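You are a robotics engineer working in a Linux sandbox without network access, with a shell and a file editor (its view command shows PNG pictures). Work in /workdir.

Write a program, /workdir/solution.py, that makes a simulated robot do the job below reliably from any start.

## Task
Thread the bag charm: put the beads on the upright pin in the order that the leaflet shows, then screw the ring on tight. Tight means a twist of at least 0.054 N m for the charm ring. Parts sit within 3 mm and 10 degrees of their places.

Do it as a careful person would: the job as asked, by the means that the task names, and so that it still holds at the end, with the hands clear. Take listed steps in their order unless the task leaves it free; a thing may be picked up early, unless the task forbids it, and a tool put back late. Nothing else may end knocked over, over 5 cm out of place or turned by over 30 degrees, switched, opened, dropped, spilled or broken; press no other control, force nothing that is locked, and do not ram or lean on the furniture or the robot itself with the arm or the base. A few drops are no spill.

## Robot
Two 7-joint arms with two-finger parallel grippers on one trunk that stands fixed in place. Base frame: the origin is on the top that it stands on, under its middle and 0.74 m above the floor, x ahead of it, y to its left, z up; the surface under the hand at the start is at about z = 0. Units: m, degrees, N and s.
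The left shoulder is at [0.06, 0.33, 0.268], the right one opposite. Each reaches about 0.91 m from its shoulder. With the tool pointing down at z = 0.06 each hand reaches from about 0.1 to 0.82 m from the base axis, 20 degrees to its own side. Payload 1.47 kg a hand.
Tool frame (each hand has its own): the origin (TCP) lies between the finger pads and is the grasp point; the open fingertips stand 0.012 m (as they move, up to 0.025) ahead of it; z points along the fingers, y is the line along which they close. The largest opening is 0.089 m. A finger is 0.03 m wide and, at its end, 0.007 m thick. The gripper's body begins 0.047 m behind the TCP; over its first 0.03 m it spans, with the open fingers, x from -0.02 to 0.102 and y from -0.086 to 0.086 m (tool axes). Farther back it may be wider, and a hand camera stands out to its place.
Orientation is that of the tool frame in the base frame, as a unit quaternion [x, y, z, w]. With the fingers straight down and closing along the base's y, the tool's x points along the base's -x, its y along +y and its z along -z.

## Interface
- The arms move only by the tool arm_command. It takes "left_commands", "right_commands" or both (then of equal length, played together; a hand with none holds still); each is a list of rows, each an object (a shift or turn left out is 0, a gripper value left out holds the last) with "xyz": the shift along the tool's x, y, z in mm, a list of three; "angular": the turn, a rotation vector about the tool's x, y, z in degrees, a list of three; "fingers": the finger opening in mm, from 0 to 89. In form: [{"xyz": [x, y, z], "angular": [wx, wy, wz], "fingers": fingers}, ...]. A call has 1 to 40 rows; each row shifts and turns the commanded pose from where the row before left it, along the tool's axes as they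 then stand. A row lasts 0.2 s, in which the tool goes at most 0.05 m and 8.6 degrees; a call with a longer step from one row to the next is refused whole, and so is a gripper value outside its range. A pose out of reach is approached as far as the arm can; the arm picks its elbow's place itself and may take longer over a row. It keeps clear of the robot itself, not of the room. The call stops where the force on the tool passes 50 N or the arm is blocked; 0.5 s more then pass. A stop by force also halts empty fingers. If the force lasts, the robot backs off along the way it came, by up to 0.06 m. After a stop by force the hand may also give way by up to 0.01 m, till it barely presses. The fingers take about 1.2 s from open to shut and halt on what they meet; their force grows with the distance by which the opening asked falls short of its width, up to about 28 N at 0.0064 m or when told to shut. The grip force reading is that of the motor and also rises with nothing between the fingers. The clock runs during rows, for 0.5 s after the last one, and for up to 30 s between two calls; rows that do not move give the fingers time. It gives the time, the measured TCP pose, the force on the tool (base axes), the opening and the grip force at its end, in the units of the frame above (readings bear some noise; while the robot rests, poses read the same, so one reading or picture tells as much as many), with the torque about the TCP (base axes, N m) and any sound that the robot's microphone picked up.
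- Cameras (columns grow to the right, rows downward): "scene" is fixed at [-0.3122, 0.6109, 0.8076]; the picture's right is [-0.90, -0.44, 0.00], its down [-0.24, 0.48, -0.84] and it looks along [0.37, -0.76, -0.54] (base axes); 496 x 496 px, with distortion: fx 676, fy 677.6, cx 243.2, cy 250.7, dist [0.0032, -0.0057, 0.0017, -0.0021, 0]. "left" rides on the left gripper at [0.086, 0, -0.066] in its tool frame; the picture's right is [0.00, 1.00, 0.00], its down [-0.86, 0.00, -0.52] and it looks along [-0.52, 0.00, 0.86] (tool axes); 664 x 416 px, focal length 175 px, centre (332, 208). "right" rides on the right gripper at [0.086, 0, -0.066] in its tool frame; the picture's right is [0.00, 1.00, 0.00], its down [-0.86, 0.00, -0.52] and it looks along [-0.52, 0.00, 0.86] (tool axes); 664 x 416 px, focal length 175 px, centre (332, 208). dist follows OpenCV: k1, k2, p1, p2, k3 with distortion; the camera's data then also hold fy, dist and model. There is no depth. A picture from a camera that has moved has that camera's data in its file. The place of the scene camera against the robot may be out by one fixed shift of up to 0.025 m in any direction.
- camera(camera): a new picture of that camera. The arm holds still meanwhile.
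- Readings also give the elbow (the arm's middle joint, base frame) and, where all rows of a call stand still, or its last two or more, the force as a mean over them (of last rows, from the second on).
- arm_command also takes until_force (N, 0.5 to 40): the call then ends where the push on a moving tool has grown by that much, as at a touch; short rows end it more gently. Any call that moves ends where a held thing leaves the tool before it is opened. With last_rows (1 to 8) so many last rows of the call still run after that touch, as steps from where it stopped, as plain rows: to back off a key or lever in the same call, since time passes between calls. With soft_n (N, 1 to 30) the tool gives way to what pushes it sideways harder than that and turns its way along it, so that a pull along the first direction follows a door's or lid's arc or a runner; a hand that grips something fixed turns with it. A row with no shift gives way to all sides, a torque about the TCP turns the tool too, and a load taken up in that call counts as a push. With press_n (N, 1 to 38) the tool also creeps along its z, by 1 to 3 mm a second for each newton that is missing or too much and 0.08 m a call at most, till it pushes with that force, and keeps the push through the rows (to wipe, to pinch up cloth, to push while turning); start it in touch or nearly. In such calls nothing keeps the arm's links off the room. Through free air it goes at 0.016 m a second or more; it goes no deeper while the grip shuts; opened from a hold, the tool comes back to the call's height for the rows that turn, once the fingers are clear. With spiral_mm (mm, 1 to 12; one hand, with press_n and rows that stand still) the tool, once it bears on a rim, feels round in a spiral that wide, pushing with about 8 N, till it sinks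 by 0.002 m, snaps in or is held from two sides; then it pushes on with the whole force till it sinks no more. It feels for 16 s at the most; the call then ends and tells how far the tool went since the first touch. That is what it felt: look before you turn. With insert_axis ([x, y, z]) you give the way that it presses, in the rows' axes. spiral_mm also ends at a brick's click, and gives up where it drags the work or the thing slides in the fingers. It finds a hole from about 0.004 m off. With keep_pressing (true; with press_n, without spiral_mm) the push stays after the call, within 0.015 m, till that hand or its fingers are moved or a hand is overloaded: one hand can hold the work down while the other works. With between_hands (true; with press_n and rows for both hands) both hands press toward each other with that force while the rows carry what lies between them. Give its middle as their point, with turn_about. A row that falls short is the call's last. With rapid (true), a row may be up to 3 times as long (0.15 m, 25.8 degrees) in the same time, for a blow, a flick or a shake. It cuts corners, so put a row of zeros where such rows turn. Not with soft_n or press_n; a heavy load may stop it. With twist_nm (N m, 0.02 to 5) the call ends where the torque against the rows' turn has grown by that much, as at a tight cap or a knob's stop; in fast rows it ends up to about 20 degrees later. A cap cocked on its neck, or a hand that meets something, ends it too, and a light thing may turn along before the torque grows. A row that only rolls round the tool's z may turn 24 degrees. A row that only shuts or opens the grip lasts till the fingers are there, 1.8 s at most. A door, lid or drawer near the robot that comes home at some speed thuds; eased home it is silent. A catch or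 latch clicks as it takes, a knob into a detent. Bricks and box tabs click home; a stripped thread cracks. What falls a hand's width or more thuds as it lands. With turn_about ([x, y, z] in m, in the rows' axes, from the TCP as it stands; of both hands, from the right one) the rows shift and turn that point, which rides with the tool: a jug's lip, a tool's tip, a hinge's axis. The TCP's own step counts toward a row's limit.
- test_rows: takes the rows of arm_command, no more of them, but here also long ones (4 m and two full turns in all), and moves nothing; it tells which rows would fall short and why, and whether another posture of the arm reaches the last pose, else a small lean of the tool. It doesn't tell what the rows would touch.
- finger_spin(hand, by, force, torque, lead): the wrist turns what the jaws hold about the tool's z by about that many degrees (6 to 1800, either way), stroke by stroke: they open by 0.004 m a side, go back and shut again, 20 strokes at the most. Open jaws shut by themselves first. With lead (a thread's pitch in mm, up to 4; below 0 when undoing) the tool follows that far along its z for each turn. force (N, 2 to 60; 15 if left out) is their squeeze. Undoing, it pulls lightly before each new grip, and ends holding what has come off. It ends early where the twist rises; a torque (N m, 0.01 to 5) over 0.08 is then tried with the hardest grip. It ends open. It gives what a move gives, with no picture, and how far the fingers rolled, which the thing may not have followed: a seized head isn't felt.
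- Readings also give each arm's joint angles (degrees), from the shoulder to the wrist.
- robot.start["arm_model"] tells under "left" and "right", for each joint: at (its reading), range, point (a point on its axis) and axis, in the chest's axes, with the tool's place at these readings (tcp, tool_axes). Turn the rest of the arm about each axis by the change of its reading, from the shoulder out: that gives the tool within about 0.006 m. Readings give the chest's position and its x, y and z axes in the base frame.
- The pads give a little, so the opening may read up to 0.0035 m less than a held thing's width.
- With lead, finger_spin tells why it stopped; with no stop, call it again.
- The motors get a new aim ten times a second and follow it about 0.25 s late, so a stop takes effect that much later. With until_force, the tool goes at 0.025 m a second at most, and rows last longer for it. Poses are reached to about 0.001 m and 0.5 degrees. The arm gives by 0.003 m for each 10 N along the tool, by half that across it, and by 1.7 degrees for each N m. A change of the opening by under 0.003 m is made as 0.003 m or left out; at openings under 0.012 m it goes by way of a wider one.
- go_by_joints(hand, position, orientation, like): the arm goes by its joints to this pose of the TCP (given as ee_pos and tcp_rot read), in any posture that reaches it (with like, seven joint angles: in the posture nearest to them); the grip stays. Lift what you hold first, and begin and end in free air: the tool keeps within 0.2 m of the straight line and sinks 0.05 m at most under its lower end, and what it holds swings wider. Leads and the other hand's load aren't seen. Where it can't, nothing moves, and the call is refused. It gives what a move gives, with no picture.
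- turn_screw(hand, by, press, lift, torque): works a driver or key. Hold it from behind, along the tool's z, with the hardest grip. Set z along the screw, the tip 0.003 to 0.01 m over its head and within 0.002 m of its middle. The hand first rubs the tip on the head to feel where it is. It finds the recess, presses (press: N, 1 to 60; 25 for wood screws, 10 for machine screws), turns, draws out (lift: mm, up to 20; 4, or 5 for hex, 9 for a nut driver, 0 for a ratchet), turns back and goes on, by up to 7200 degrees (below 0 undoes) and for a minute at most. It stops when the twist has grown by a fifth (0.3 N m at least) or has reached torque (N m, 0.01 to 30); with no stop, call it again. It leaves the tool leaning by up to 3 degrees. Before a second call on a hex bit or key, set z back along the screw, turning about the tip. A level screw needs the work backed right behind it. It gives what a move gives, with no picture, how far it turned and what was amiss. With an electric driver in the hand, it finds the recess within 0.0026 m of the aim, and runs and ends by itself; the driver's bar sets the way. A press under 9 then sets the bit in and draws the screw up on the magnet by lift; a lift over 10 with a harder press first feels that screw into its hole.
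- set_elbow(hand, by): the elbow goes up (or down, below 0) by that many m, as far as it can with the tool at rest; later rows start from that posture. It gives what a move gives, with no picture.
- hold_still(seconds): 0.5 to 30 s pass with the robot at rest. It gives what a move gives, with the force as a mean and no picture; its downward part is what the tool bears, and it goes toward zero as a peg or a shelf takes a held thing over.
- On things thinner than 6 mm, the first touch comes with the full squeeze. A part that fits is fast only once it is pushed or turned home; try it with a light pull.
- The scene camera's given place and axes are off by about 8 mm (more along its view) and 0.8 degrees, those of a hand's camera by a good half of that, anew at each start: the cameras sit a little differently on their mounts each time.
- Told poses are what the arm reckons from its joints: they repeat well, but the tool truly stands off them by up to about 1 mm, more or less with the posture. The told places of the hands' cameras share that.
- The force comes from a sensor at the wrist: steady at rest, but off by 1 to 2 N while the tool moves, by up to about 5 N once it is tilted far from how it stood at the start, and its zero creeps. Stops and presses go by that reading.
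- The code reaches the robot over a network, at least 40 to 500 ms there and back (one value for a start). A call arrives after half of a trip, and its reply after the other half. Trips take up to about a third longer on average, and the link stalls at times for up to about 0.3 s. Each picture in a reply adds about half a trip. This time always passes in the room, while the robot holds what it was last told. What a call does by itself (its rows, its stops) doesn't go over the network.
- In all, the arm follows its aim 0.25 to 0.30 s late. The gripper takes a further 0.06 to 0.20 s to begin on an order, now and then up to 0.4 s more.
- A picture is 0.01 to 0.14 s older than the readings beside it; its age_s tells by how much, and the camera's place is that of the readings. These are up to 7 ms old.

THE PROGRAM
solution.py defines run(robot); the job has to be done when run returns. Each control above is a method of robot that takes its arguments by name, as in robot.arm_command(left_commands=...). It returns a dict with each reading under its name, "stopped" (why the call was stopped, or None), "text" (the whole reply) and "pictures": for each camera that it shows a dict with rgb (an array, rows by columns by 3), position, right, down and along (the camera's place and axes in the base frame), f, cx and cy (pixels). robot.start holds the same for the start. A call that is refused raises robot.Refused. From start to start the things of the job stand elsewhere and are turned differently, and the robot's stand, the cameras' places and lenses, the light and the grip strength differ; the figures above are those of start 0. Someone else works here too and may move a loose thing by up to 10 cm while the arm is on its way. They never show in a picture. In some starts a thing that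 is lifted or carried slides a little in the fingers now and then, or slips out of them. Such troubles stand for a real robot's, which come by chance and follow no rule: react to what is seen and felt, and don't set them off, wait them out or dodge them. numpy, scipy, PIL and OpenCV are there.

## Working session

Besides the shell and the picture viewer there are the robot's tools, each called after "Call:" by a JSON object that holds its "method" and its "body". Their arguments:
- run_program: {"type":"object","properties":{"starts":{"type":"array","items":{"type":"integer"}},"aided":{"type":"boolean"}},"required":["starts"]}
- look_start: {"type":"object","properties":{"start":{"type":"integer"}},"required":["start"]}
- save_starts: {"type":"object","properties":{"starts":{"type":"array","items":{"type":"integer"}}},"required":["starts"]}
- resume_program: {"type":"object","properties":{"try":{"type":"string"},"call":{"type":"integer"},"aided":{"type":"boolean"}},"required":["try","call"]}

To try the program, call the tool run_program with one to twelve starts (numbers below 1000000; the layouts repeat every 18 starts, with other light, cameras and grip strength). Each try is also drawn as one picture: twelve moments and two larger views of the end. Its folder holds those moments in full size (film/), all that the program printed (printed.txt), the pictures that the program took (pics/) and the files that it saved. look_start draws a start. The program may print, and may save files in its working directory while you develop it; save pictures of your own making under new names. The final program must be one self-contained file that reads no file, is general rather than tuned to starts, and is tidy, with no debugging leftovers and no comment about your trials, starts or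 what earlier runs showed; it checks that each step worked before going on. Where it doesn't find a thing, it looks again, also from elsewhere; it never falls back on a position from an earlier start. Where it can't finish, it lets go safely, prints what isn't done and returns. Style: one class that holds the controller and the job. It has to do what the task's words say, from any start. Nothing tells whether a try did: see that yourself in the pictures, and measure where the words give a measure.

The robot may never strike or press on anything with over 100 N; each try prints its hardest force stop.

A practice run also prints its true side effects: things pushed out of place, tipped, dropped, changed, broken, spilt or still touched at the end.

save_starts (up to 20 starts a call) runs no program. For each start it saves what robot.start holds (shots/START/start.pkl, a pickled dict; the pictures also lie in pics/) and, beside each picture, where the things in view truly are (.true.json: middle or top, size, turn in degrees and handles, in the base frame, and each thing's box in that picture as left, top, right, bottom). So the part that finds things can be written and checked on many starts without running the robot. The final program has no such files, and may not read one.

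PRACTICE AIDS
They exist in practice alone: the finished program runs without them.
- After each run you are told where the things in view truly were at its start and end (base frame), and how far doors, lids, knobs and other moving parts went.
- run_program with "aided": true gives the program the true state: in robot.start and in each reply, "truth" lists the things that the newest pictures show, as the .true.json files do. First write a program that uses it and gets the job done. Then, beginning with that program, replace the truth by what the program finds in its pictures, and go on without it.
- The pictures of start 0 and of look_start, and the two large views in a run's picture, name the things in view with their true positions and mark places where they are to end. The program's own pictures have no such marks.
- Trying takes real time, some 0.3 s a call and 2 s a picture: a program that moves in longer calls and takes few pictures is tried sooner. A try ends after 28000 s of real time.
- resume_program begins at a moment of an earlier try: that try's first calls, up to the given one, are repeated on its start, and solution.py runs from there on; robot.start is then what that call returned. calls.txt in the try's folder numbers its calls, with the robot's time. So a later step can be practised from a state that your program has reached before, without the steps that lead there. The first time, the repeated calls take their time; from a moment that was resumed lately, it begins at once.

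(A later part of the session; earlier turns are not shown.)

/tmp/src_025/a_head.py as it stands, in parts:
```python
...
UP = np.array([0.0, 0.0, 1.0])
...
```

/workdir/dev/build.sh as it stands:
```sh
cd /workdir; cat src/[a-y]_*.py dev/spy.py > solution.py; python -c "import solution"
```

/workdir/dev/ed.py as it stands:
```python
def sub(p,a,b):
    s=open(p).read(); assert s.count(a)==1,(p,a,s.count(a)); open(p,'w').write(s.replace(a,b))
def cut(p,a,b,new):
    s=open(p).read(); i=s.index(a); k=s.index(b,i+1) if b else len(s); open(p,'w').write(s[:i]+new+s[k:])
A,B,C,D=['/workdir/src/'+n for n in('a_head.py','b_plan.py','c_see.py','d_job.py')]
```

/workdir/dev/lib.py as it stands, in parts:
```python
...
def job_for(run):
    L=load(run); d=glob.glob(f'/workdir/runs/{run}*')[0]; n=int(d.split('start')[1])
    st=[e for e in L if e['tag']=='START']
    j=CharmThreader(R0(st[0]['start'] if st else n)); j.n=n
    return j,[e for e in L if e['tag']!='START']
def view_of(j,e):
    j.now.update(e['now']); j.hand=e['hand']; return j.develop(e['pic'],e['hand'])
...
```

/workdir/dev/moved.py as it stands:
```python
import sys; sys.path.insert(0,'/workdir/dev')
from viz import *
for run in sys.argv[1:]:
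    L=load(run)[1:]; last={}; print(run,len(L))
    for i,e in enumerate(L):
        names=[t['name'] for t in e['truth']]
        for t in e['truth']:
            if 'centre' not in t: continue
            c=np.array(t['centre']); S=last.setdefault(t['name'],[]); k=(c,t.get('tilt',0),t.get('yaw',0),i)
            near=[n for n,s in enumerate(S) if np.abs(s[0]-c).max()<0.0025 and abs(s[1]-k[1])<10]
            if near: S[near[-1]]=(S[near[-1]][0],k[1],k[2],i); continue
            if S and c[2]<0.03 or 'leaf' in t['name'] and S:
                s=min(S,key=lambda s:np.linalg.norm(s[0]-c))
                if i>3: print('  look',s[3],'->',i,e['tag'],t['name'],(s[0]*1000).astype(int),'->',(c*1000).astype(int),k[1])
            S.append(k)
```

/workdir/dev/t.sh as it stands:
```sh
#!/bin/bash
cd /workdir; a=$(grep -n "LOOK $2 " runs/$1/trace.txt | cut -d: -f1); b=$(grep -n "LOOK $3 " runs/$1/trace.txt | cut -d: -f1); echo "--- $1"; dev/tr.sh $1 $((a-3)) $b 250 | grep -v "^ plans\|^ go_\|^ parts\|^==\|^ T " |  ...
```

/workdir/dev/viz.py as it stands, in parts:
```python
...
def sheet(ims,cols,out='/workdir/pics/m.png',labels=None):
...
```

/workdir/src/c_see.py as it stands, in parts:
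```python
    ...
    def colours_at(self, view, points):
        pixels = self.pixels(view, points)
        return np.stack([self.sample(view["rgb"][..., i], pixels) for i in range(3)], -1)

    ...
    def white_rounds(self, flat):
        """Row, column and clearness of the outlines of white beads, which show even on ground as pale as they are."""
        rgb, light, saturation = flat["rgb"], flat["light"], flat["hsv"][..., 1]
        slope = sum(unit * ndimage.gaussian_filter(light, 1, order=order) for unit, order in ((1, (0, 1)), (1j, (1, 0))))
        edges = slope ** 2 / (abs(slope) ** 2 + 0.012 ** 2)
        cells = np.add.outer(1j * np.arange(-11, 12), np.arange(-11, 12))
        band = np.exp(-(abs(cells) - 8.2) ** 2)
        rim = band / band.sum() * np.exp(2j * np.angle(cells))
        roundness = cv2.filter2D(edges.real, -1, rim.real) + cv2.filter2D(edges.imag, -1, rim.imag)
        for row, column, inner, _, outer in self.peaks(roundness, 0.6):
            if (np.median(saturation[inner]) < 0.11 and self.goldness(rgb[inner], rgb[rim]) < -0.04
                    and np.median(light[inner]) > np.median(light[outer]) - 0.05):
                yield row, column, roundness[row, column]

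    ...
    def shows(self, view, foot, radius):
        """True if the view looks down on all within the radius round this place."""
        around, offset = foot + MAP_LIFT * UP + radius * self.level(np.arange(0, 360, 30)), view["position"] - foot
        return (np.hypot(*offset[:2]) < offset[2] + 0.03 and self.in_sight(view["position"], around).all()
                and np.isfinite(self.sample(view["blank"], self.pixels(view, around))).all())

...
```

```bash
cd /workdir && cat > /tmp/e.py <<'EOF'
exec(open('dev/ed.py').read())
sub(C,'''        rim = band / band.sum() * np.exp(2j * np.angle(cells))
        roundness = cv2.filter2D(edges.real, -1, rim.real) + cv2.filter2D(edges.imag, -1, rim.imag)
        for row, column, inner, _, outer in''','''        circle = band / band.sum() * np.exp(2j * np.angle(cells))
        roundness = cv2.filter2D(edges.real, -1, circle.real) + cv2.filter2D(edges.imag, -1, circle.imag)
        for row, column, inner, rim, outer in''')
EOF
python /tmp/e.py; export OMP_NUM_THREADS=1 OPENBLAS_NUM_THREADS=1;  time python dev/evalparts.py 025_start16 025_start15 025_start11 025_start12 025_start2 025_start1 024_start11 024_start7 020_start6 020_start14 019_start13 017_start3 | grep -v "^  [a-z]* *n"; sh dev/build.sh
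```

```text
range 0.22 {'miss black': 2, 'T yellow': 3, 'FP white': 4}
range 0.3 {'T white': 1, 'FP black': 2, 'FP purple': 1, 'miss black': 1, 'FP white': 1}
range 0.45 {'FP black': 3, 'FP white': 4, 'miss black': 1, 'X gold>white': 2}
range 2 {'FP gold': 15, 'FP red': 1, 'FP white': 6, 'FP pink': 1, 'X yellow>gold': 6, 'FP black': 1, 'X gold>white': 1}
real	1m42.653s
user	3m21.388s
sys	0m0.489s
```

Call:
{"method": "run_program", "body": {"starts": [8,9,10,17,18,21,22,23,24,31], "aided": true}}

```text
start 8: the program ran to its end; ended at 1584 s after 532 calls; force stops 0; side effects: none; picture: runs/026_start8/film.png
truly, at the start (base frame, m): gold flat bead middle [0.217, -0.146, 0.01], turned -84.0 degrees; teal round bead middle [0.109, -0.402, 0.013], turned -103.0 degrees; white round bead middle [0.122, -0.137, 0.013], turned -111.0 degrees; pink square bead middle [0.217, -0.453, 0.013], turned -98.0 degrees; purple round bead middle [0.113, -0.185, 0.013], turned -105.0 degrees; white round bead middle [0.153, -0.408, 0.013], turned -81.0 degrees; red round bead middle [0.186, -0.159, 0.013], turned -92.0 degrees; gold flat bead middle [0.117, -0.438, 0.01], turned -86.0 degrees; charm ring middle [0.202, -0.404, 0.022], turned -93.0 degrees; bag charm leaflet middle [0.445, -0.269, 0.133], turned -93.0 degrees; pink gift box right front ear middle [0.047, -0.776, 0.002], turned to -0.0 degrees (shut 90.0, open 0.0); powder compact middle [0.086, -0.62, 0.009], turned -90.0 degrees; pink gift box wall top middle [0.156, -0.743, 0.002], turned to -0.0 degrees (shut 90.0, open 0.0); pink gift box inner wall middle [0.156, -0.713, 0.002], turned to -0.0 degrees (shut 90.0, open 0.0); pink gift box front wall middle [0.156, -0.774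, 0.002], turned to -0.0 degrees (shut 90.0, open 0.0); pink gift box right side middle [0.047, -0.868, 0.002], turned to -0.0 degrees (shut 90.0, open 0.0)
truly, at the end (base frame, m): gold flat bead middle [0.176, -0.29, 0.037], turned -120.0 degrees; teal round bead middle [0.176, -0.289, 0.048], turned 56.0 degrees; white round bead middle [0.443, 0.127, 0.007], turned -47.0 degrees; pink square bead middle [0.217, -0.453, 0.013], turned -98.0 degrees; purple round bead middle [0.113, -0.185, 0.013], turned -105.0 degrees; white round bead middle [0.153, -0.408, 0.013], turned -81.0 degrees; red round bead middle [0.185, -0.158, 0.013], turned -91.0 degrees; gold flat bead middle [0.117, -0.438, 0.01], turned -86.0 degrees; charm ring middle [0.202, -0.404, 0.022], turned -93.0 degrees; charm pin middle [0.176, -0.29, 0.073], turned -90.0 degrees; black round bead middle [0.156, -0.19, 0.013], turned -90.0 degrees; yellow square bead middle [0.156, -0.44, 0.013], turned -90.0 degrees; nail buffer block middle [0.002, 0.12, 0.045], turned -90.0 degrees; bag charm leaflet middle [0.445, -0.269, 0.133], turned -93.0 degrees; powder compact middle [0.086, -0.62, 0.009], turned -90.0 degrees
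truly, parts that move: pink gift box right front ear turns from 90 (shut) to 0 (open) degrees: -0 at the start, -0 to -0 on the way, -0 at the end; pink gift box wall top turns from 90 (shut) to 0 (open) degrees: -0 at the start, -0 to -0 on the way, -0 at the end; pink gift box inner wall turns from 90 (shut) to 0 (open) degrees: -0 at the start, -0 to -0 on the way, -0 at the end; pink gift box front wall turns from 90 (shut) to 0 (open) degrees: -0 at the start, -0 to -0 on the way, -0 at the end; pink gift box right side turns from 90 (shut) to 0 (open) degrees: -0 at the start, -0 to -0 on the way, -0 at the end; pink gift box left front ear turns from 90 (shut) to 0 (open) degrees: -0 at the start, -0 to -0 on the way, -0 at the end
3 looks True 10 parts
gold l 1 ; [search teal 2] [SLIP teal thread w0.0] [search teal 1] [no teal m0 t90/90] [move teal l60 t90/90 x1] [no teal m11 t90/90] [move teal l0 t90/90 x1] [no teal m5 t90/90] [move teal l-6 t90/90 x2] teal l 1 ; [SLIP white thread/sight w0.0] [no white m0 t68/?] [no white m0 t68/?] [no white m0 t68/?] [no white m0 t68/?] [no white m0 t68/?] [no white m0 t68/?] [no white m0 t68/?] [no white m0 t68/?] [no white m0 t68/?] [no white m0 t68/?] [no white m0 t68/?] [no white m0 t68/?] [no white m0 t68/?] [no white m0 t68/?] [no white m0 t68/?] [no white m0 t68/?] [no white m0 t68/?] [no white m0 t68/?] [no white m0 t68/?] [no white m0 t68/?] [no white m0 t68/?] [no white m0 t68/?] [no white m0 t68/?] [no white m0 t68/?] [no white m0 t68/?] [no white m0 t68/?] [no white m0 t68/?] [no white m0 t68/?] [no white m0 t68/?] [no white m0 t68/?] [no white m0 t68/?] [no white m0 t68/?] [no white m0 t68/?] [no white m0 t68/?] [no white m0 t68/?] [no white m0 t68/?] [no white m0 t68/?] [no white m0 t68/?] [no white m0 t68/?] n
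    try: j.work(); print('DONE',j.now['time'],'wall %.0f cpu %.0f'%(time.time()-t,time.process_time()))
         ~~~~~~^^
  File "solution.py", line 1489, in work
    self.put_on(self.needed[0])
    ~~~~~~~~~~~^^^^^^^^^^^^^^^^
  File "solution.py", line 1483, in put_on
    raise RuntimeError(f"the {kind} part could not be put on the pin")
RuntimeError: the white part could not be put on the pin

start 9: the program ran to its end; ended at 1695 s after 519 calls; force stops 0; side effects: none; picture: runs/026_start9/film.png
truly, at the start (base frame, m): gold flat bead middle [0.215, -0.152, 0.01], turned -81.0 degrees; teal round bead middle [0.116, -0.406, 0.013], turned -84.0 degrees; white round bead middle [0.129, -0.157, 0.013], turned -87.0 degrees; pink square bead middle [0.214, -0.445, 0.013], turned -98.0 degrees; purple round bead middle [0.108, -0.2, 0.013], turned -89.0 degrees; white round bead middle [0.15, -0.397, 0.013], turned -88.0 degrees; red round bead middle [0.216, -0.199, 0.013], turned -87.0 degrees; gold flat bead middle [0.094, -0.437, 0.01], turned -89.0 degrees; charm ring middle [0.198, -0.387, 0.022], turned -82.0 degrees; bag charm leaflet middle [0.35, -0.26, 0.133], turned -87.0 degrees; pink gift box right front ear middle [0.047, -0.776, 0.002], turned to -0.0 degrees (shut 90.0, open 0.0); powder compact middle [0.086, -0.62, 0.009], turned -90.0 degrees; pink gift box wall top middle [0.156, -0.743, 0.002], turned to -0.0 degrees (shut 90.0, open 0.0); pink gift box inner wall middle [0.156, -0.713, 0.002], turned to -0.0 degrees (shut 90.0, open 0.0); pink gift box front wall middle [0.156, -0.774, 0.002], turned to -0.0 degrees (shut 90.0, open 0.0); pink gift box right side middle [0.047, -0.868, 0.002], turned to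 -0.0 degrees (shut 90.0, open 0.0)
truly, at the end (base frame, m): gold flat bead middle [0.176, -0.29, 0.037], turned -110.0 degrees; teal round bead middle [0.156, -0.337, 0.007], turned -132.0 degrees; white round bead middle [0.129, -0.157, 0.013], turned -87.0 degrees; pink square bead middle [0.218, -0.446, 0.013], turned -88.0 degrees; purple round bead middle [0.108, -0.2, 0.013], turned -89.0 degrees; white round bead middle [0.226, -0.497, 0.008], turned -145.0 degrees; red round bead middle [0.216, -0.199, 0.013], turned -87.0 degrees; gold flat bead middle [0.131, -0.402, 0.01], turned -90.0 degrees; charm ring middle [0.198, -0.387, 0.022], turned -82.0 degrees; bag charm leaflet middle [0.352, -0.26, 0.133], turned -86.0 degrees; charm pin middle [0.176, -0.29, 0.073], turned -90.0 degrees; yellow square bead middle [0.156, -0.44, 0.013], turned -90.0 degrees; black round bead middle [0.156, -0.19, 0.013], turned -90.0 degrees; mascara carton middle [0.206, -0.62, 0.009], turned -87.0 degrees; powder compact middle [0.086, -0.62, 0.009], turned -90.0 degrees; pink gift box inner wall middle [0.156, -0.713, 0.002], turned to -0.0 degrees (shut 90.0, open 0.0)
truly, parts that move: pink gift box right front ear turns from 90 (shut) to 0 (open) degrees: -0 at the start, -0 to -0 on the way, -0 at the end; pink gift box wall top turns from 90 (shut) to 0 (open) degrees: -0 at the start, -0 to -0 on the way, -0 at the end; pink gift box inner wall turns from 90 (shut) to 0 (open) degrees: -0 at the start, -0 to -0 on the way, -0 at the end; pink gift box front wall turns from 90 (shut) to 0 (open) degrees: -0 at the start, -0 to -0 on the way, -0 at the end; pink gift box right side turns from 90 (shut) to 0 (open) degrees: -0 at the start, -0 to -0 on the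 way, -0 at the end; pink gift box left front ear turns from 90 (shut) to 0 (open) degrees: -0 at the start, -0 to -0 on the way, -0 at the end; pink gift box left side turns from 90 (shut) to 0 (open) degrees: -0 at the start, -0 to -0 on the way, -0 at the end
3 looks True 11 parts
gold l 1 ; [no teal m2 t0/0] [SLIP teal thread/swing w0.0] [search teal 1] [no teal m2 t90/90] [no teal TRIED m1 t90/90 x3] [no teal TRIED m0 t90/90] [no teal TRIED m0 t90/90] [search teal 3] [no teal TRIED m0 t90/90] [no teal TRIED m0 t90/90] [no teal m4 t90/90] [no teal TRIED m4 t90/90] [no teal TRIED m0 t90/90] [search teal 3] [no teal TRIED m0 t90/90] [no teal TRIED m1 t90/90] [no teal TRIED m0 t90/90] [no teal TRIED m1 t90/90] [search teal 3] [no teal m5 t90/90] [search teal 3] [no teal TRIED m5 t90/90] [no teal TRIED m1 t90/90] [no teal m5 t90/90] [no teal TRIED m0 t90/90] [no teal TRIED m5 t90/90] [search teal 3] [no teal TRIED m2 t90/90] [no teal TRIED m1 t90/90] [no teal TRIED m0 t90/90] [no teal TRIED m0 t90/90] [search teal 3] [no teal TRIED m0 t90/90] [no teal TRIED m0 t90/90] [no teal TRIED m3 t90/90] [no teal TRIED m0 t90/90] [search teal 3] [no teal TRIED m0 t90/90] [no teal TRIED m3 t90/90] [no teal TRIED m2 t90/90] [no teal TRIED m1 t90/90] [search teal 3] [no teal TRIED m1 t90/90] [no teal TRIED m2 t90/90] [no teal TRIED m6 t90/90] [no teal TRIED m5 t90/90 x4] [search teal 3] [no teal TRIED m0 t90/90] [no teal TRIED m0 t90/90] [no teal TRIED m0 t90/90] un
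    try: j.work(); print('DONE',j.now['time'],'wall %.0f cpu %.0f'%(time.time()-t,time.process_time()))
         ~~~~~~^^
  File "solution.py", line 1489, in work
    self.put_on(self.needed[0])
    ~~~~~~~~~~~^^^^^^^^^^^^^^^^
  File "solution.py", line 1483, in put_on
    raise RuntimeError(f"the {kind} part could not be put on the pin")
RuntimeError: the teal part could not be put on the pin

start 10: the program ran to its end; ended at 1131 s after 561 calls; force stops 0; side effects: none; picture: runs/026_start10/film.png
truly, at the start (base frame, m): gold flat bead middle [0.188, -0.145, 0.01], turned -93.0 degrees; teal round bead middle [0.117, -0.405, 0.013], turned -102.0 degrees; white round bead middle [0.146, -0.134, 0.013], turned -106.0 degrees; pink square bead middle [0.202, -0.423, 0.013], turned -87.0 degrees; purple round bead middle [0.114, -0.18, 0.013], turned -93.0 degrees; white round bead middle [0.168, -0.388, 0.013], turned -122.0 degrees; red round bead middle [0.216, -0.19, 0.013], turned -89.0 degrees; gold flat bead middle [0.124, -0.44, 0.01], turned -97.0 degrees; charm ring middle [0.216, -0.382, 0.022], turned -92.0 degrees; bag charm leaflet middle [0.394, -0.182, 0.133], turned -103.0 degrees; pink gift box right front ear middle [0.047, -0.776, 0.002], turned to -0.0 degrees (shut 90.0, open 0.0); pink gift box wall top middle [0.156, -0.743, 0.002], turned to -0.0 degrees (shut 90.0, open 0.0); powder compact middle [0.086, -0.62, 0.009], turned -90.0 degrees; pink gift box inner wall middle [0.156, -0.713, 0.002], turned to -0.0 degrees (shut 90.0, open 0.0); pink gift box front wall middle [0.156, -0.774, 0.002], turned to -0.0 degrees (shut 90.0, open 0.0); pink gift box right side middle [0.047, -0.868, 0.002], turned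 to -0.0 degrees (shut 90.0, open 0.0)
truly, at the end (base frame, m): gold flat bead middle [0.176, -0.289, 0.128], turned -63.0 degrees; teal round bead middle [0.176, -0.29, 0.048], turned -36.0 degrees; white round bead middle [0.176, -0.29, 0.062], turned -53.0 degrees; pink square bead middle [0.176, -0.29, 0.075], turned 89.0 degrees; purple round bead middle [0.176, -0.29, 0.089], turned -64.0 degrees; white round bead middle [0.175, -0.29, 0.103], turned -76.0 degrees; red round bead middle [0.175, -0.29, 0.117], turned -76.0 degrees; gold flat bead middle [0.176, -0.29, 0.037], turned -2.0 degrees; charm ring middle [0.176, -0.29, 0.15], turned 75.0 degrees; black round bead middle [0.156, -0.189, 0.013], turned -91.0 degrees; bag charm leaflet middle [0.394, -0.182, 0.133], turned -103.0 degrees; yellow square bead middle [0.156, -0.44, 0.013], turned -90.0 degrees; mascara carton middle [0.206, -0.62, 0.009], turned -87.0 degrees; pink gift box left front ear middle [0.265, -0.776, 0.002], turned to -0.0 degrees (shut 90.0, open 0.0); gift box leaflet middle [0.475, -0.91, 0.133], turned -90.0 degrees; pink gift box inner wall middle [0.156, -0.713, 0.002], turned to -0.0 degrees (shut 90.0, open 0.0)
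truly, parts that move: pink gift box right front ear turns from 90 (shut) to 0 (open) degrees: -0 at the start, -0 to -0 on the way, -0 at the end; pink gift box wall top turns from 90 (shut) to 0 (open) degrees: -0 at the start, -0 to -0 on the way, -0 at the end; pink gift box inner wall turns from 90 (shut) to 0 (open) degrees: -0 at the start, -0 to -0 on the way, -0 at the end; pink gift box front wall turns from 90 (shut) to 0 (open) degrees: -0 at the start, -0 to -0 on the way, -0 at the end; pink gift box right side turns from 90 (shut) to 0 (open) degrees: -0 at the start, -0 to -0 on the way, -0 at the end; pink gift box left front ear turns from 90 (shut) to 0 (open) degrees: -0 at the start, -0 to -0 on the way, -0 at the end
3 looks True 12 parts
[no white m2 t0/0] [search gold 3] gold r 1 ; [SLIP teal thread w0.0] [search teal 1] [move teal l-20 t50/43] [no teal m6 t0/0] [move teal l0 t0/0] teal l 1 ; white l 1 ; pink r 1 ; purple l 1 ; white r 1 ; red l 1 ; gold l 1 ; ring r 1 ; s16:0.09 s17:0.18 Done: the beads are on the pin, and the ring bore a twist of 0.18 N m.
DONE 1130.7 wall 1651 cpu 61

start 17: the program ran to its end; ended at 1037 s after 443 calls; force stops 0; side effects: none; picture: runs/026_start17/film.png
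truly, at the start (base frame, m): gold flat bead middle [0.198, -0.139, 0.01], turned -100.0 degrees; teal round bead middle [0.112, -0.414, 0.013], turned -100.0 degrees; white round bead middle [0.134, -0.132, 0.013], turned -100.0 degrees; pink square bead middle [0.192, -0.44, 0.013], turned -84.0 degrees; purple round bead middle [0.092, -0.187, 0.013], turned -97.0 degrees; white round bead middle [0.145, -0.384, 0.013], turned -81.0 degrees; red round bead middle [0.197, -0.194, 0.013], turned -122.0 degrees; gold flat bead middle [0.109, -0.452, 0.01], turned -96.0 degrees; charm ring middle [0.187, -0.395, 0.022], turned -83.0 degrees; pink gift box right front ear middle [0.047, -0.776, 0.002], turned to -0.0 degrees (shut 90.0, open 0.0); pink gift box wall top middle [0.156, -0.743, 0.002], turned to -0.0 degrees (shut 90.0, open 0.0); pink gift box inner wall middle [0.156, -0.713, 0.002], turned to -0.0 degrees (shut 90.0, open 0.0); powder compact middle [0.086, -0.62, 0.009], turned -90.0 degrees; pink gift box front wall middle [0.156, -0.774, 0.002], turned to -0.0 degrees (shut 90.0, open 0.0); pink gift box right side middle [0.047, -0.868, 0.002], turned to -0.0 degrees (shut 90.0, open 0.0); pink gift box middle [0.156, -0.868, 0.002], turned 180.0 degrees
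truly, at the end (base frame, m): gold flat bead middle [0.176, -0.291, 0.128], turned -29.0 degrees; teal round bead middle [0.176, -0.29, 0.048], turned -59.0 degrees; white round bead middle [0.176, -0.29, 0.062], turned -135.0 degrees; pink square bead middle [0.176, -0.29, 0.075], turned 90.0 degrees; purple round bead middle [0.177, -0.29, 0.089], turned -115.0 degrees; white round bead middle [0.176, -0.291, 0.103], turned -109.0 degrees; red round bead middle [0.176, -0.29, 0.117], turned -85.0 degrees; gold flat bead middle [0.176, -0.29, 0.037], turned -23.0 degrees; charm ring middle [0.176, -0.29, 0.15], turned -8.0 degrees; charm pin middle [0.176, -0.29, 0.073], turned -91.0 degrees; black round bead middle [0.156, -0.19, 0.013], turned -90.0 degrees; yellow square bead middle [0.156, -0.44, 0.013], turned -90.0 degrees; bag charm leaflet middle [0.438, -0.247, 0.133], turned -103.0 degrees; mascara carton middle [0.206, -0.62, 0.009], turned -87.0 degrees; powder compact middle [0.086, -0.62, 0.009], turned -90.0 degrees
truly, parts that move: pink gift box right front ear turns from 90 (shut) to 0 (open) degrees: -0 at the start, -0 to -0 on the way, -0 at the end; pink gift box wall top turns from 90 (shut) to 0 (open) degrees: -0 at the start, -0 to -0 on the way, -0 at the end; pink gift box inner wall turns from 90 (shut) to 0 (open) degrees: -0 at the start, -0 to -0 on the way, -0 at the end; pink gift box front wall turns from 90 (shut) to 0 (open) degrees: -0 at the start, -0 to -0 on the way, -0 at the end; pink gift box right side turns from 90 (shut) to 0 (open) degrees: -0 at the start, -0 to -0 on the way, -0 at the end; pink gift box left front ear turns from 90 (shut) to 0 (open) degrees: -0 at the start, -0 to -0 on the way, -0 at the end
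3 looks True 11 parts
[no white m2 t0/0] [search gold 3] [SLIP gold thread/caught w0.0] teal r 1 ; white r 1 ; [slid -2.2] pink r 1 ; purple r 1 ; [no gold m1 t0/0] white r 1 ; red l 1 ; gold l 1 ; ring r 1 ; s17:0.07 s18:0.13 Done: the beads are on the pin, and the ring bore a twist of 0.13 N m.
DONE 1036.4 wall 1730 cpu 39

start 18: the program ran to its end; ended at 883 s after 425 calls; force stops 0; side effects: none; picture: runs/026_start18/film.png
truly, at the start (base frame, m): gold flat bead middle [0.217, -0.149, 0.01], turned -92.0 degrees; teal round bead middle [0.117, -0.395, 0.013], turned -93.0 degrees; white round bead middle [0.161, -0.132, 0.013], turned -87.0 degrees; pink square bead middle [0.216, -0.449, 0.013], turned -86.0 degrees; purple round bead middle [0.096, -0.154, 0.013], turned -117.0 degrees; white round bead middle [0.153, -0.41, 0.013], turned -89.0 degrees; red round bead middle [0.192, -0.203, 0.013], turned -90.0 degrees; gold flat bead middle [0.119, -0.446, 0.01], turned -70.0 degrees; charm ring middle [0.202, -0.399, 0.022], turned -103.0 degrees; pink gift box right front ear middle [0.047, -0.776, 0.002], turned to -0.0 degrees (shut 90.0, open 0.0); powder compact middle [0.086, -0.62, 0.009], turned -90.0 degrees; pink gift box wall top middle [0.156, -0.743, 0.002], turned to -0.0 degrees (shut 90.0, open 0.0); pink gift box inner wall middle [0.156, -0.713, 0.002], turned to -0.0 degrees (shut 90.0, open 0.0); pink gift box front wall middle [0.156, -0.774, 0.002], turned to -0.0 degrees (shut 90.0, open 0.0); bag charm leaflet middle [0.419, -0.29, 0.133], turned -90.0 degrees; pink gift box right side middle [0.047, -0.868, 0.002], turned to -0.0 degrees (shut 90.0, open 0.0)
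truly, at the end (base frame, m): gold flat bead middle [0.176, -0.29, 0.037], turned -141.0 degrees; teal round bead middle [0.176, -0.29, 0.048], turned -66.0 degrees; white round bead middle [0.176, -0.29, 0.062], turned -83.0 degrees; pink square bead middle [0.176, -0.291, 0.075], turned -1.0 degrees; purple round bead middle [0.176, -0.29, 0.089], turned -92.0 degrees; white round bead middle [0.176, -0.29, 0.103], turned -50.0 degrees; red round bead middle [0.176, -0.29, 0.117], turned -85.0 degrees; gold flat bead middle [0.176, -0.29, 0.128], turned -51.0 degrees; charm ring middle [0.176, -0.29, 0.15], turned -19.0 degrees; charm pin middle [0.176, -0.29, 0.073], turned -91.0 degrees; black round bead middle [0.156, -0.19, 0.013], turned -90.0 degrees; bag charm leaflet middle [0.419, -0.29, 0.133], turned -90.0 degrees; yellow square bead middle [0.156, -0.44, 0.013], turned -90.0 degrees; mascara carton middle [0.206, -0.62, 0.009], turned -87.0 degrees; powder compact middle [0.086, -0.62, 0.009], turned -90.0 degrees
truly, parts that move: pink gift box right front ear turns from 90 (shut) to 0 (open) degrees: -0 at the start, -0 to -0 on the way, -0 at the end; pink gift box wall top turns from 90 (shut) to 0 (open) degrees: -0 at the start, -0 to -0 on the way, -0 at the end; pink gift box inner wall turns from 90 (shut) to 0 (open) degrees: -0 at the start, -0 to -0 on the way, -0 at the end; pink gift box front wall turns from 90 (shut) to 0 (open) degrees: -0 at the start, -0 to -0 on the way, -0 at the end; pink gift box right side turns from 90 (shut) to 0 (open) degrees: -0 at the start, -0 to -0 on the way, -0 at the end; pink gift box left front ear turns from 90 (shut) to 0 (open) degrees: -0 at the start, -0 to -0 on the way, -0 at the end
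3 looks True 11 parts
gold l 1 ; teal r 1 ; white l 1 ; [no pink m2 t0/0] pink r 1 ; purple l 1 ; white r 1 ; red l 1 ; gold r 1 ; ring r 1 ; s16:0.07 s17:0.21 Done: the beads are on the pin, and the ring bore a twist of 0.21 N m.
DONE 883.2 wall 1709 cpu 34

start 21: the program ran to its end; ended at 986 s after 444 calls; force stops 0; side effects: none; picture: runs/026_start21/film.png
truly, at the start (base frame, m): gold flat bead middle [0.214, -0.131, 0.01], turned -91.0 degrees; teal round bead middle [0.096, -0.41, 0.013], turned -90.0 degrees; white round bead middle [0.144, -0.142, 0.013], turned -86.0 degrees; pink square bead middle [0.217, -0.426, 0.013], turned -94.0 degrees; purple round bead middle [0.119, -0.199, 0.013], turned -75.0 degrees; white round bead middle [0.146, -0.39, 0.013], turned -98.0 degrees; red round bead middle [0.202, -0.166, 0.013], turned -89.0 degrees; gold flat bead middle [0.126, -0.424, 0.01], turned -94.0 degrees; charm ring middle [0.194, -0.381, 0.022], turned -73.0 degrees; bag charm leaflet middle [0.401, -0.178, 0.133], turned -71.0 degrees; pink gift box right front ear middle [0.047, -0.776, 0.002], turned to -0.0 degrees (shut 90.0, open 0.0); powder compact middle [0.086, -0.62, 0.009], turned -90.0 degrees; pink gift box wall top middle [0.156, -0.743, 0.002], turned to -0.0 degrees (shut 90.0, open 0.0); pink gift box inner wall middle [0.156, -0.713, 0.002], turned to -0.0 degrees (shut 90.0, open 0.0); pink gift box front wall middle [0.156, -0.774, 0.002], turned to -0.0 degrees (shut 90.0, open 0.0); black round bead middle [0.156, -0.19, 0.013], turned -90.0 degrees
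truly, at the end (base frame, m): gold flat bead middle [0.176, -0.29, 0.037], turned -119.0 degrees; teal round bead middle [0.176, -0.29, 0.048], turned -42.0 degrees; white round bead middle [0.176, -0.29, 0.062], turned -102.0 degrees; pink square bead middle [0.176, -0.29, 0.075], turned -1.0 degrees; purple round bead middle [0.176, -0.29, 0.089], turned -84.0 degrees; white round bead middle [0.176, -0.291, 0.103], turned -76.0 degrees; red round bead middle [0.176, -0.29, 0.117], turned -79.0 degrees; gold flat bead middle [0.176, -0.291, 0.128], turned -110.0 degrees; charm ring middle [0.176, -0.29, 0.15], turned -19.0 degrees; charm pin middle [0.176, -0.29, 0.073], turned -91.0 degrees; black round bead middle [0.156, -0.19, 0.013], turned -90.0 degrees; yellow square bead middle [0.156, -0.44, 0.013], turned -90.0 degrees; bag charm leaflet middle [0.401, -0.178, 0.133], turned -71.0 degrees; mascara carton middle [0.206, -0.62, 0.009], turned -87.0 degrees; powder compact middle [0.086, -0.62, 0.009], turned -90.0 degrees
truly, parts that move: pink gift box right front ear turns from 90 (shut) to 0 (open) degrees: -0 at the start, -0 to -0 on the way, -0 at the end; pink gift box wall top turns from 90 (shut) to 0 (open) degrees: -0 at the start, -0 to -0 on the way, -0 at the end; pink gift box inner wall turns from 90 (shut) to 0 (open) degrees: -0 at the start, -0 to -0 on the way, -0 at the end; pink gift box front wall turns from 90 (shut) to 0 (open) degrees: -0 at the start, -0 to -0 on the way, -0 at the end; pink gift box right side turns from 90 (shut) to 0 (open) degrees: -0 at the start, -0 to -0 on the way, -0 at the end; pink gift box left front ear turns from 90 (shut) to 0 (open) degrees: -0 at the start, -0 to -0 on the way, -0 at the end
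3 looks True 10 parts
gold l 1 ; [search teal 2] teal r 1 ; white r 1 ; [no pink TRIED m1 t0/0] [no pink m0 t0/?] pink r 1 ; purple r 1 ; white r 1 ; red r 1 ; gold r 1 ; ring r 1 ; s16:0.07 s17:0.13 Done: the beads are on the pin, and the ring bore a twist of 0.13 N m.
DONE 985.7 wall 1516 cpu 36

start 22: the program ran to its end; ended at 924 s after 454 calls; force stops 0; side effects: none; picture: runs/026_start22/film.png
truly, at the start (base frame, m): gold flat bead middle [0.203, -0.149, 0.01], turned -84.0 degrees; teal round bead middle [0.096, -0.419, 0.013], turned -66.0 degrees; white round bead middle [0.135, -0.132, 0.013], turned -80.0 degrees; pink square bead middle [0.186, -0.454, 0.013], turned -89.0 degrees; purple round bead middle [0.093, -0.183, 0.013], turned -100.0 degrees; white round bead middle [0.145, -0.405, 0.013], turned -76.0 degrees; red round bead middle [0.201, -0.198, 0.013], turned -111.0 degrees; gold flat bead middle [0.113, -0.453, 0.01], turned -85.0 degrees; charm ring middle [0.21, -0.405, 0.022], turned -103.0 degrees; bag charm leaflet middle [0.352, -0.212, 0.133], turned -89.0 degrees; pink gift box right front ear middle [0.047, -0.776, 0.002], turned to -0.0 degrees (shut 90.0, open 0.0); pink gift box wall top middle [0.156, -0.743, 0.002], turned to -0.0 degrees (shut 90.0, open 0.0); pink gift box inner wall middle [0.156, -0.713, 0.002], turned to -0.0 degrees (shut 90.0, open 0.0); powder compact middle [0.086, -0.62, 0.009], turned -90.0 degrees; pink gift box front wall middle [0.156, -0.774, 0.002], turned to -0.0 degrees (shut 90.0, open 0.0); pink gift box right side middle [0.047, -0.868, 0.002], turned to -0.0 degrees (shut 90.0, open 0.0)
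truly, at the end (base frame, m): gold flat bead middle [0.176, -0.29, 0.037], turned -86.0 degrees; teal round bead middle [0.176, -0.29, 0.048], turned 82.0 degrees; white round bead middle [0.176, -0.29, 0.062], turned -62.0 degrees; pink square bead middle [0.176, -0.29, 0.075], turned 88.0 degrees; purple round bead middle [0.176, -0.29, 0.089], turned -38.0 degrees; white round bead middle [0.176, -0.29, 0.103], turned -48.0 degrees; red round bead middle [0.176, -0.289, 0.117], turned -117.0 degrees; gold flat bead middle [0.176, -0.29, 0.128], turned -91.0 degrees; charm ring middle [0.176, -0.29, 0.15], turned 66.0 degrees; charm pin middle [0.176, -0.29, 0.073], turned -91.0 degrees; bag charm leaflet middle [0.352, -0.212, 0.133], turned -89.0 degrees; black round bead middle [0.156, -0.19, 0.013], turned -90.0 degrees; yellow square bead middle [0.156, -0.44, 0.013], turned -90.0 degrees; mascara carton middle [0.206, -0.62, 0.009], turned -87.0 degrees; powder compact middle [0.086, -0.62, 0.009], turned -90.0 degrees; pink gift box inner wall middle [0.156, -0.713, 0.002], turned to -0.0 degrees (shut 90.0, open 0.0)
truly, parts that move: pink gift box right front ear turns from 90 (shut) to 0 (open) degrees: -0 at the start, -0 to -0 on the way, -0 at the end; pink gift box wall top turns from 90 (shut) to 0 (open) degrees: -0 at the start, -0 to -0 on the way, -0 at the end; pink gift box inner wall turns from 90 (shut) to 0 (open) degrees: -0 at the start, -0 to -0 on the way, -0 at the end; pink gift box front wall turns from 90 (shut) to 0 (open) degrees: -0 at the start, -0 to -0 on the way, -0 at the end; pink gift box right side turns from 90 (shut) to 0 (open) degrees: -0 at the start, -0 to -0 on the way, -0 at the end; pink gift box left front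 ear turns from 90 (shut) to 0 (open) degrees: -0 at the start, -0 to -0 on the way, -0 at the end
3 looks True 11 parts
gold l 1 ; teal r 1 ; white l 1 ; pink r 1 ; purple l 1 ; white r 1 ; red l 1 ; gold r 1 ; ring r 1 ; s16:0.06 s17:0.13 Done: the beads are on the pin, and the ring bore a twist of 0.13 N m.
DONE 923.5 wall 1620 cpu 32

start 23: the program ran to its end; ended at 956 s after 438 calls; force stops 0; side effects: none; picture: runs/026_start23/film.png
truly, at the start (base frame, m): gold flat bead middle [0.197, -0.134, 0.01], turned -91.0 degrees; teal round bead middle [0.096, -0.406, 0.013], turned -81.0 degrees; white round bead middle [0.144, -0.152, 0.013], turned -113.0 degrees; pink square bead middle [0.192, -0.447, 0.013], turned -90.0 degrees; purple round bead middle [0.096, -0.183, 0.013], turned -108.0 degrees; white round bead middle [0.164, -0.396, 0.013], turned -84.0 degrees; red round bead middle [0.2, -0.169, 0.013], turned -92.0 degrees; gold flat bead middle [0.107, -0.448, 0.01], turned -91.0 degrees; charm ring middle [0.203, -0.407, 0.022], turned -93.0 degrees; bag charm leaflet middle [0.367, -0.265, 0.133], turned -87.0 degrees; pink gift box right front ear middle [0.047, -0.776, 0.002], turned to -0.0 degrees (shut 90.0, open 0.0); powder compact middle [0.086, -0.62, 0.009], turned -90.0 degrees; pink gift box wall top middle [0.156, -0.743, 0.002], turned to -0.0 degrees (shut 90.0, open 0.0); pink gift box inner wall middle [0.156, -0.713, 0.002], turned to -0.0 degrees (shut 90.0, open 0.0); pink gift box front wall middle [0.156, -0.774, 0.002], turned to -0.0 degrees (shut 90.0, open 0.0); pink gift box right side middle [0.047, -0.868, 0.002], turned to -0.0 degrees (shut 90.0, open 0.0)
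truly, at the end (base frame, m): gold flat bead middle [0.176, -0.289, 0.037], turned -69.0 degrees; teal round bead middle [0.176, -0.29, 0.048], turned -56.0 degrees; white round bead middle [0.176, -0.29, 0.062], turned -121.0 degrees; pink square bead middle [0.176, -0.289, 0.075], turned 89.0 degrees; purple round bead middle [0.176, -0.289, 0.089], turned -45.0 degrees; white round bead middle [0.176, -0.29, 0.103], turned -36.0 degrees; red round bead middle [0.177, -0.29, 0.117], turned -109.0 degrees; gold flat bead middle [0.177, -0.29, 0.128], turned -67.0 degrees; charm ring middle [0.176, -0.29, 0.15], turned 82.0 degrees; charm pin middle [0.176, -0.29, 0.073], turned -91.0 degrees; bag charm leaflet middle [0.367, -0.265, 0.133], turned -87.0 degrees; yellow square bead middle [0.156, -0.44, 0.013], turned -90.0 degrees; mascara carton middle [0.206, -0.62, 0.009], turned -87.0 degrees; powder compact middle [0.086, -0.62, 0.009], turned -90.0 degrees
truly, parts that move: pink gift box right front ear turns from 90 (shut) to 0 (open) degrees: -0 at the start, -0 to -0 on the way, -0 at the end; pink gift box wall top turns from 90 (shut) to 0 (open) degrees: -0 at the start, -0 to -0 on the way, -0 at the end; pink gift box inner wall turns from 90 (shut) to 0 (open) degrees: -0 at the start, -0 to -0 on the way, -0 at the end; pink gift box front wall turns from 90 (shut) to 0 (open) degrees: -0 at the start, -0 to -0 on the way, -0 at the end; pink gift box right side turns from 90 (shut) to 0 (open) degrees: -0 at the start, -0 to -0 on the way, -0 at the end; pink gift box left front ear turns from 90 (shut) to 0 (open) degrees: -0 at the start, -0 to -0 on the way, -0 at the end; pink gift box left side turns from 90 (shut) to 0 (open) degrees: -0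 at the start, -0 to -0 on the way, -0 at the end
3 looks True 11 parts
gold r 1 ; teal r 1 ; white l 1 ; pink r 1 ; purple l 1 ; white r 1 ; red l 1 ; gold r 1 ; ring r 1 ; s16:0.08 s17:0.17 Done: the beads are on the pin, and the ring bore a twist of 0.17 N m.
DONE 955.6 wall 1581 cpu 32

start 24: the program ran to its end; ended at 997 s after 461 calls; force stops 0; side effects: none; picture: runs/026_start24/film.png
truly, at the start (base frame, m): gold flat bead middle [0.19, -0.141, 0.01], turned -55.0 degrees; teal round bead middle [0.12, -0.415, 0.013], turned -101.0 degrees; white round bead middle [0.13, -0.128, 0.013], turned -92.0 degrees; pink square bead middle [0.191, -0.43, 0.013], turned -93.0 degrees; purple round bead middle [0.111, -0.17, 0.013], turned -96.0 degrees; white round bead middle [0.156, -0.39, 0.013], turned -90.0 degrees; red round bead middle [0.206, -0.19, 0.013], turned -90.0 degrees; gold flat bead middle [0.126, -0.452, 0.01], turned -92.0 degrees; charm ring middle [0.197, -0.393, 0.022], turned -99.0 degrees; pink gift box right front ear middle [0.047, -0.776, 0.002], turned to -0.0 degrees (shut 90.0, open 0.0); powder compact middle [0.086, -0.62, 0.009], turned -90.0 degrees; pink gift box wall top middle [0.156, -0.743, 0.002], turned to -0.0 degrees (shut 90.0, open 0.0); pink gift box inner wall middle [0.156, -0.713, 0.002], turned to -0.0 degrees (shut 90.0, open 0.0); pink gift box front wall middle [0.156, -0.774, 0.002], turned to -0.0 degrees (shut 90.0, open 0.0); bag charm leaflet middle [0.382, -0.234, 0.133], turned -106.0 degrees; pink gift box right side middle [0.047, -0.868, 0.002], turned to -0.0 degrees (shut 90.0, open 0.0)
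truly, at the end (base frame, m): pink square bead middle [0.176, -0.29, 0.075], turned 89.0 degrees; purple round bead middle [0.176, -0.289, 0.089], turned -82.0 degrees; white round bead middle [0.176, -0.29, 0.103], turned 80.0 degrees; red round bead middle [0.176, -0.29, 0.117], turned -82.0 degrees; gold flat bead middle [0.176, -0.29, 0.128], turned 136.0 degrees; charm ring middle [0.176, -0.29, 0.15], turned 85.0 degrees; black round bead middle [0.156, -0.19, 0.013], turned -90.0 degrees; bag charm leaflet middle [0.382, -0.234, 0.133], turned -106.0 degrees; yellow square bead middle [0.156, -0.44, 0.013], turned -90.0 degrees; mascara carton middle [0.206, -0.62, 0.009], turned -87.0 degrees; powder compact middle [0.086, -0.62, 0.009], turned -90.0 degrees; pink gift box inner wall middle [0.156, -0.713, 0.002], turned to -0.0 degrees (shut 90.0, open 0.0); pink gift box left front ear middle [0.265, -0.776, 0.002], turned to -0.0 degrees (shut 90.0, open 0.0); pink gift box wall top middle [0.156, -0.743, 0.002], turned to -0.0 degrees (shut 90.0, open 0.0)
truly, parts that move: pink gift box right front ear turns from 90 (shut) to 0 (open) degrees: -0 at the start, -0 to -0 on the way, -0 at the end; pink gift box wall top turns from 90 (shut) to 0 (open) degrees: -0 at the start, -0 to -0 on the way, -0 at the end; pink gift box inner wall turns from 90 (shut) to 0 (open) degrees: -0 at the start, -0 to -0 on the way, -0 at the end; pink gift box front wall turns from 90 (shut) to 0 (open) degrees: -0 at the start, -0 to -0 on the way, -0 at the end; pink gift box right side turns from 90 (shut) to 0 (open) degrees: -0 at the start, -0 to -0 on the way, -0 at the end; pink gift box left front ear turns from 90 (shut) to 0 (open) degrees: -0 at the start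, -0 to -0 on the way, -0 at the end
3 looks True 11 parts
gold l 1 ; teal r 1 ; white l 1 ; pink r 1 ; purple l 1 ; white r 1 ; red l 1 ; gold r 1 ; ring r 1 ; s16:0.06 s17:0.12 Done: the beads are on the pin, and the ring bore a twist of 0.12 N m.
DONE 996.4 wall 1780 cpu 33

start 31: the program ran to its end; ended at 879 s after 442 calls; force stops 0; side effects: none; picture: runs/026_start31/film.png
truly, at the start (base frame, m): gold flat bead middle [0.382, 0.221, 0.01], turned 45.0 degrees; teal round bead middle [0.62, 0.342, 0.013], turned 50.0 degrees; white round bead middle [0.424, 0.22, 0.013], turned 38.0 degrees; pink square bead middle [0.578, 0.461, 0.013], turned 45.0 degrees; purple round bead middle [0.465, 0.205, 0.013], turned 37.0 degrees; white round bead middle [0.584, 0.376, 0.013], turned 51.0 degrees; red round bead middle [0.396, 0.266, 0.013], turned 46.0 degrees; gold flat bead middle [0.651, 0.377, 0.01], turned 27.0 degrees; charm ring middle [0.567, 0.421, 0.022], turned 51.0 degrees; bag charm leaflet middle [0.292, 0.514, 0.133], turned 38.0 degrees; charm pin middle [0.504, 0.33, 0.073], turned 45.0 degrees; black round bead middle [0.448, 0.245, 0.013], turned 45.0 degrees; yellow square bead middle [0.624, 0.422, 0.013], turned 45.0 degrees; nail buffer block middle [0.338, -0.083, 0.045], turned 45.0 degrees; pink polish bottle middle [0.288, -0.132, 0.035], turned 45.0 degrees
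truly, at the end (base frame, m): gold flat bead middle [0.457, 0.313, 0.004], turned 66.0 degrees; teal round bead middle [0.505, 0.331, 0.048], turned 60.0 degrees; white round bead middle [0.505, 0.331, 0.062], turned 53.0 degrees; pink square bead middle [0.504, 0.33, 0.075], turned 45.0 degrees; purple round bead middle [0.505, 0.331, 0.089], turned 68.0 degrees; white round bead middle [0.505, 0.33, 0.103], turned 52.0 degrees; red round bead middle [0.505, 0.33, 0.117], turned 42.0 degrees; charm ring middle [0.567, 0.421, 0.022], turned 51.0 degrees; black round bead middle [0.448, 0.245, 0.013], turned 45.0 degrees; charm pin middle [0.504, 0.33, 0.073], turned 45.0 degrees; nail buffer block middle [0.338, -0.083, 0.045], turned 45.0 degrees; yellow square bead middle [0.624, 0.422, 0.013], turned 45.0 degrees; bag charm leaflet middle [0.292, 0.514, 0.133], turned 38.0 degrees
truly, parts that move: pink gift box inner wall turns from 90 (shut) to 0 (open) degrees: -0 at the start, -0 to -0 on the way, -0 at the end; pink gift box wall top turns from 90 (shut) to 0 (open) degrees: -0 at the start, -0 to -0 on the way, -0 at the end; pink gift box left front ear turns from 90 (shut) to 0 (open) degrees: -0 at the start, -0 to -0 on the way, -0 at the end; pink gift box front wall turns from 90 (shut) to 0 (open) degrees: -0 at the start, -0 to -0 on the way, -0 at the end; pink gift box right front ear turns from 90 (shut) to 0 (open) degrees: -0 at the start, -0 to -0 on the way, -0 at the end
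3 looks True 11 parts
[SLIP gold thread/sight w0.0] [search gold 2] [no gold TRIED m2 t0/0] gold l 1 ; teal l 1 ; white l 1 ; [slid 2.6] pink l 2 ; purple r 1 ; white l 1 ; red l 1 ;  1558, in choose
    s.say('==',kind); s.tag=kind; n=len(s.log); p=super().choose(kind); s.say(' CHOSE',p['at'],p['tilt'],p['yaw'],{k:round(float(v),1) for k,v in p['votes'].items() if v})
                                                  ~~~~~~~~~~~~~~^^^^^^
  File "solution.py", line 1057, in choose
    raise RuntimeError(f"no {kind} part is to be seen")
RuntimeError: no gold part is to be seen
```

```bash
cd /workdir; python dev/moved.py 026_start31 026_start8 026_start10 | cut -c1-120; cat dev/tr.sh; dev/t.sh 026_start31 7 8 22;  grep "CHOSE" runs/026_start8/trace.txt | tail -2; export OMP_NUM_THREADS=1 OPENBLAS_NUM_THREADS=1; python dev/evalparts.py 026_start31 026_start8 | grep -v "^  [a-z]* *n"
```

```text
026_start31 54
  look 3 -> 4 look_at gold gold flat bead [382 221  10] -> [458 305   4] 0
  look 6 -> 7 pick gold gold flat bead [458 305   4] -> [457 313   4] 0
026_start8 66
  look 10 -> 11 look_at teal teal round bead [ 235 -283  116] -> [ 282 -350    7] 90
  look 10 -> 15 pick teal teal round bead [ 235 -283  116] -> [ 180 -201   13] 90
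  look 17 -> 18 pick teal teal round bead [ 180 -201   13] -> [ 146 -158   13] 90
  look 21 -> 22 pick teal teal round bead [ 146 -158   13] -> [ 152 -155   13] 0
  look 25 -> 26 pick white white round bead [ 122 -137   13] -> [443 127   7] 0
026_start10 42
  look 12 -> 13 look_at teal teal round bead [ 160 -231  117] -> [ 176 -196   14] 43
  look 14 -> 15 pick teal teal round bead [ 176 -196   14] -> [ 136 -166   13] 0
  look 16 -> 17 pick teal teal round bead [ 136 -166   13] -> [ 101 -155   13] 0
#!/bin/bash
# tr.sh run from to
sed -n "$2,$3p" /workdir/runs/$1/trace.txt | sed "s/{'until_force': \([0-9.]*\)}/uf\1/; s/{'twist_nm': \([0-9.]\{4\}\)[0-9]*}/tw\1/; s/, / /g; s/  */ /g; s/\[[-0-9 ]*\] \(\[.\|$\)/\1/; s/\([[ -]\)0\./\1./g; s/stopped in row \([0-9]*\) ([a-z]* hand): the force on the tool changed.*/TOUCH@\1/; s/; the commanded pose.*//" | cut -c1-${4:-150}
--- 026_start31
GO left {o.026 c.098 h60.0 l45.0 aside: .0
l n1 26.0 t117 [.625 .3341 .2177] F [-.3 .4 .2] w .026 
l n8 t119 [.6243 .3316 .0773] F [-.2 .2 .1] w .026 
 LOOK 7 pick gold
l n1 26.0 t122 [.6238 .332 .0772] F [-.2 .2 .3] w .026 
l n3 t123 [.6371 .353 .056] F [-.2 .2 .4] w .026 
l n10 uf4 t126 [.647 .3703 .0349] F [-.1 .2 -.1] w .026 
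l n14 uf3 t127 [.647 .3702 .0343] F [-.1 .0 .7] w .026 ["TOUCH@4
l n4 t128 [.6468 .3702 .035] F [-.1 .0 .1] w .026 
l n4 t130 [.648 .3706 .0354] F [-.1 .1 .2] w .026 
l n4 t131 [.6473 .3711 .0352] F [-.1 .3 .3] w .026 
l n1 0 t133 [.6474 .371 .0353] F [.0 .2 .5] w .0132 
l n7 t135 [.6472 .37 .0653] F [-.2 .2 .0] w .0132 
l n5 t136 [.633 .3458 .0933] F [-.1 .0 .0] w .0132 
l n7 t139 [.6327 .3462 .2183] F [.0 .1 .1] w .0132 
GO left {h75.38 c.0} 1.8s
l n5 t142 [.4567 .2826 .1372] F [-.5 .1 .3] w .0132 
 LOOK 8 sight gold
 CHOSE [ 0.0291 -0.2845  0.    ] 68.20112857345275 52.38460239283758 {'white': 4.8}
 CHOSE [ 0.0291 -0.2845  0.    ] 68.20112857345275 52.38460239283758 {'white': 4.8}
range 0.22 {'FP white': 1}
range 0.3 {'FP black': 1, 'FP white': 1}
range 0.45 {'miss gold': 1}
range 2 {'FP teal': 1, 'X yellow>gold': 1, 'FP gold': 1}
```

View /workdir/pics/m.png

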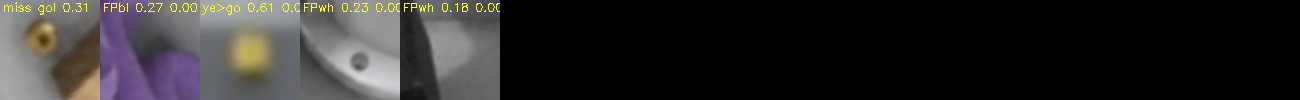

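```bash
cd /workdir && dev/t.sh 026_start31 6 7 14 | tail -11; cat > /tmp/d.py <<'EOF'
import sys; sys.path.insert(0,'/workdir/dev')
from lib import *
j,L=job_for('026_start31'); j.station=L[-1]['station']; j.leaflet=L[-1]['leaflet']; ims=[];labs=[]
c=np.array([0.457,0.313,0])
for i,e in enumerate(L):
    if i<7 or e['tag'].split()[0] not in('look_at','pick'): continue
    v=view_of(j,e); d=v['position']-c
    if d@d/d[2]>0.42: continue
    g=c+0.013*UP+np.stack(np.meshgrid(*[np.arange(-30,30,0.6)/1000]*2,[0]),-1)[:,:,0]; ims.append(np.nan_to_num(j.colours_at(v,g))*1.3); labs.append('%d %.2f %d'%(i,d@d/d[2],j.shows(v,c,0.008)))
j,L=job_for('026_start8'); c=np.array([0.05,-0.31,0])
for i in (25,26,27,28):
    v=view_of(j,L[i]); g=c+0.013*UP+np.stack(np.meshgrid(*[np.arange(-100,100,2)/1000]*2,[0]),-1)[:,:,0]; ims.append(np.nan_to_num(j.colours_at(v,g))*1.3); labs.append(str(i))
sheet(ims,12,labels=labs)
EOF
python /tmp/d.py
```

```text
 LOOK 6 pick gold
r n1 26.0 t94 [.4179 .2716 .0713] F [-.1 .1 .1] w .0256 
r n3 t96 [.436 .2841 .0496] F [-.2 .3 .4] w .0256 
r n10 uf4 t98 [.4499 .2968 .0303] F [-.5 -.3 .2] w .0256 ["TOUCH@10
r n14 uf3 t100 [.4494 .2971 .0299] F [.1 .0 -.3] w .0256 ["TOUCH@3
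r n4 t101 [.4509 .2981 .0321] F [-.8 -1.0 1.1] w .0256 
r n1 0 t103 [.4492 .2986 .032] F [-4.0 -2.5 3.4] w .0 
r n1 26.0 t104 [.4492 .2985 .0318] F [-.2 -.2 -.1] w .026 
r n7 t106 [.4513 .2978 .0596] F [-.2 -.3 -.6] w .026 
r n6 t108 [.4297 .2797 .0887] F [.1 -.2 -.4] w .026 
r n7 t110 [.4296 .28 .2179] F [.2 -.1 -.6] w .026 
```

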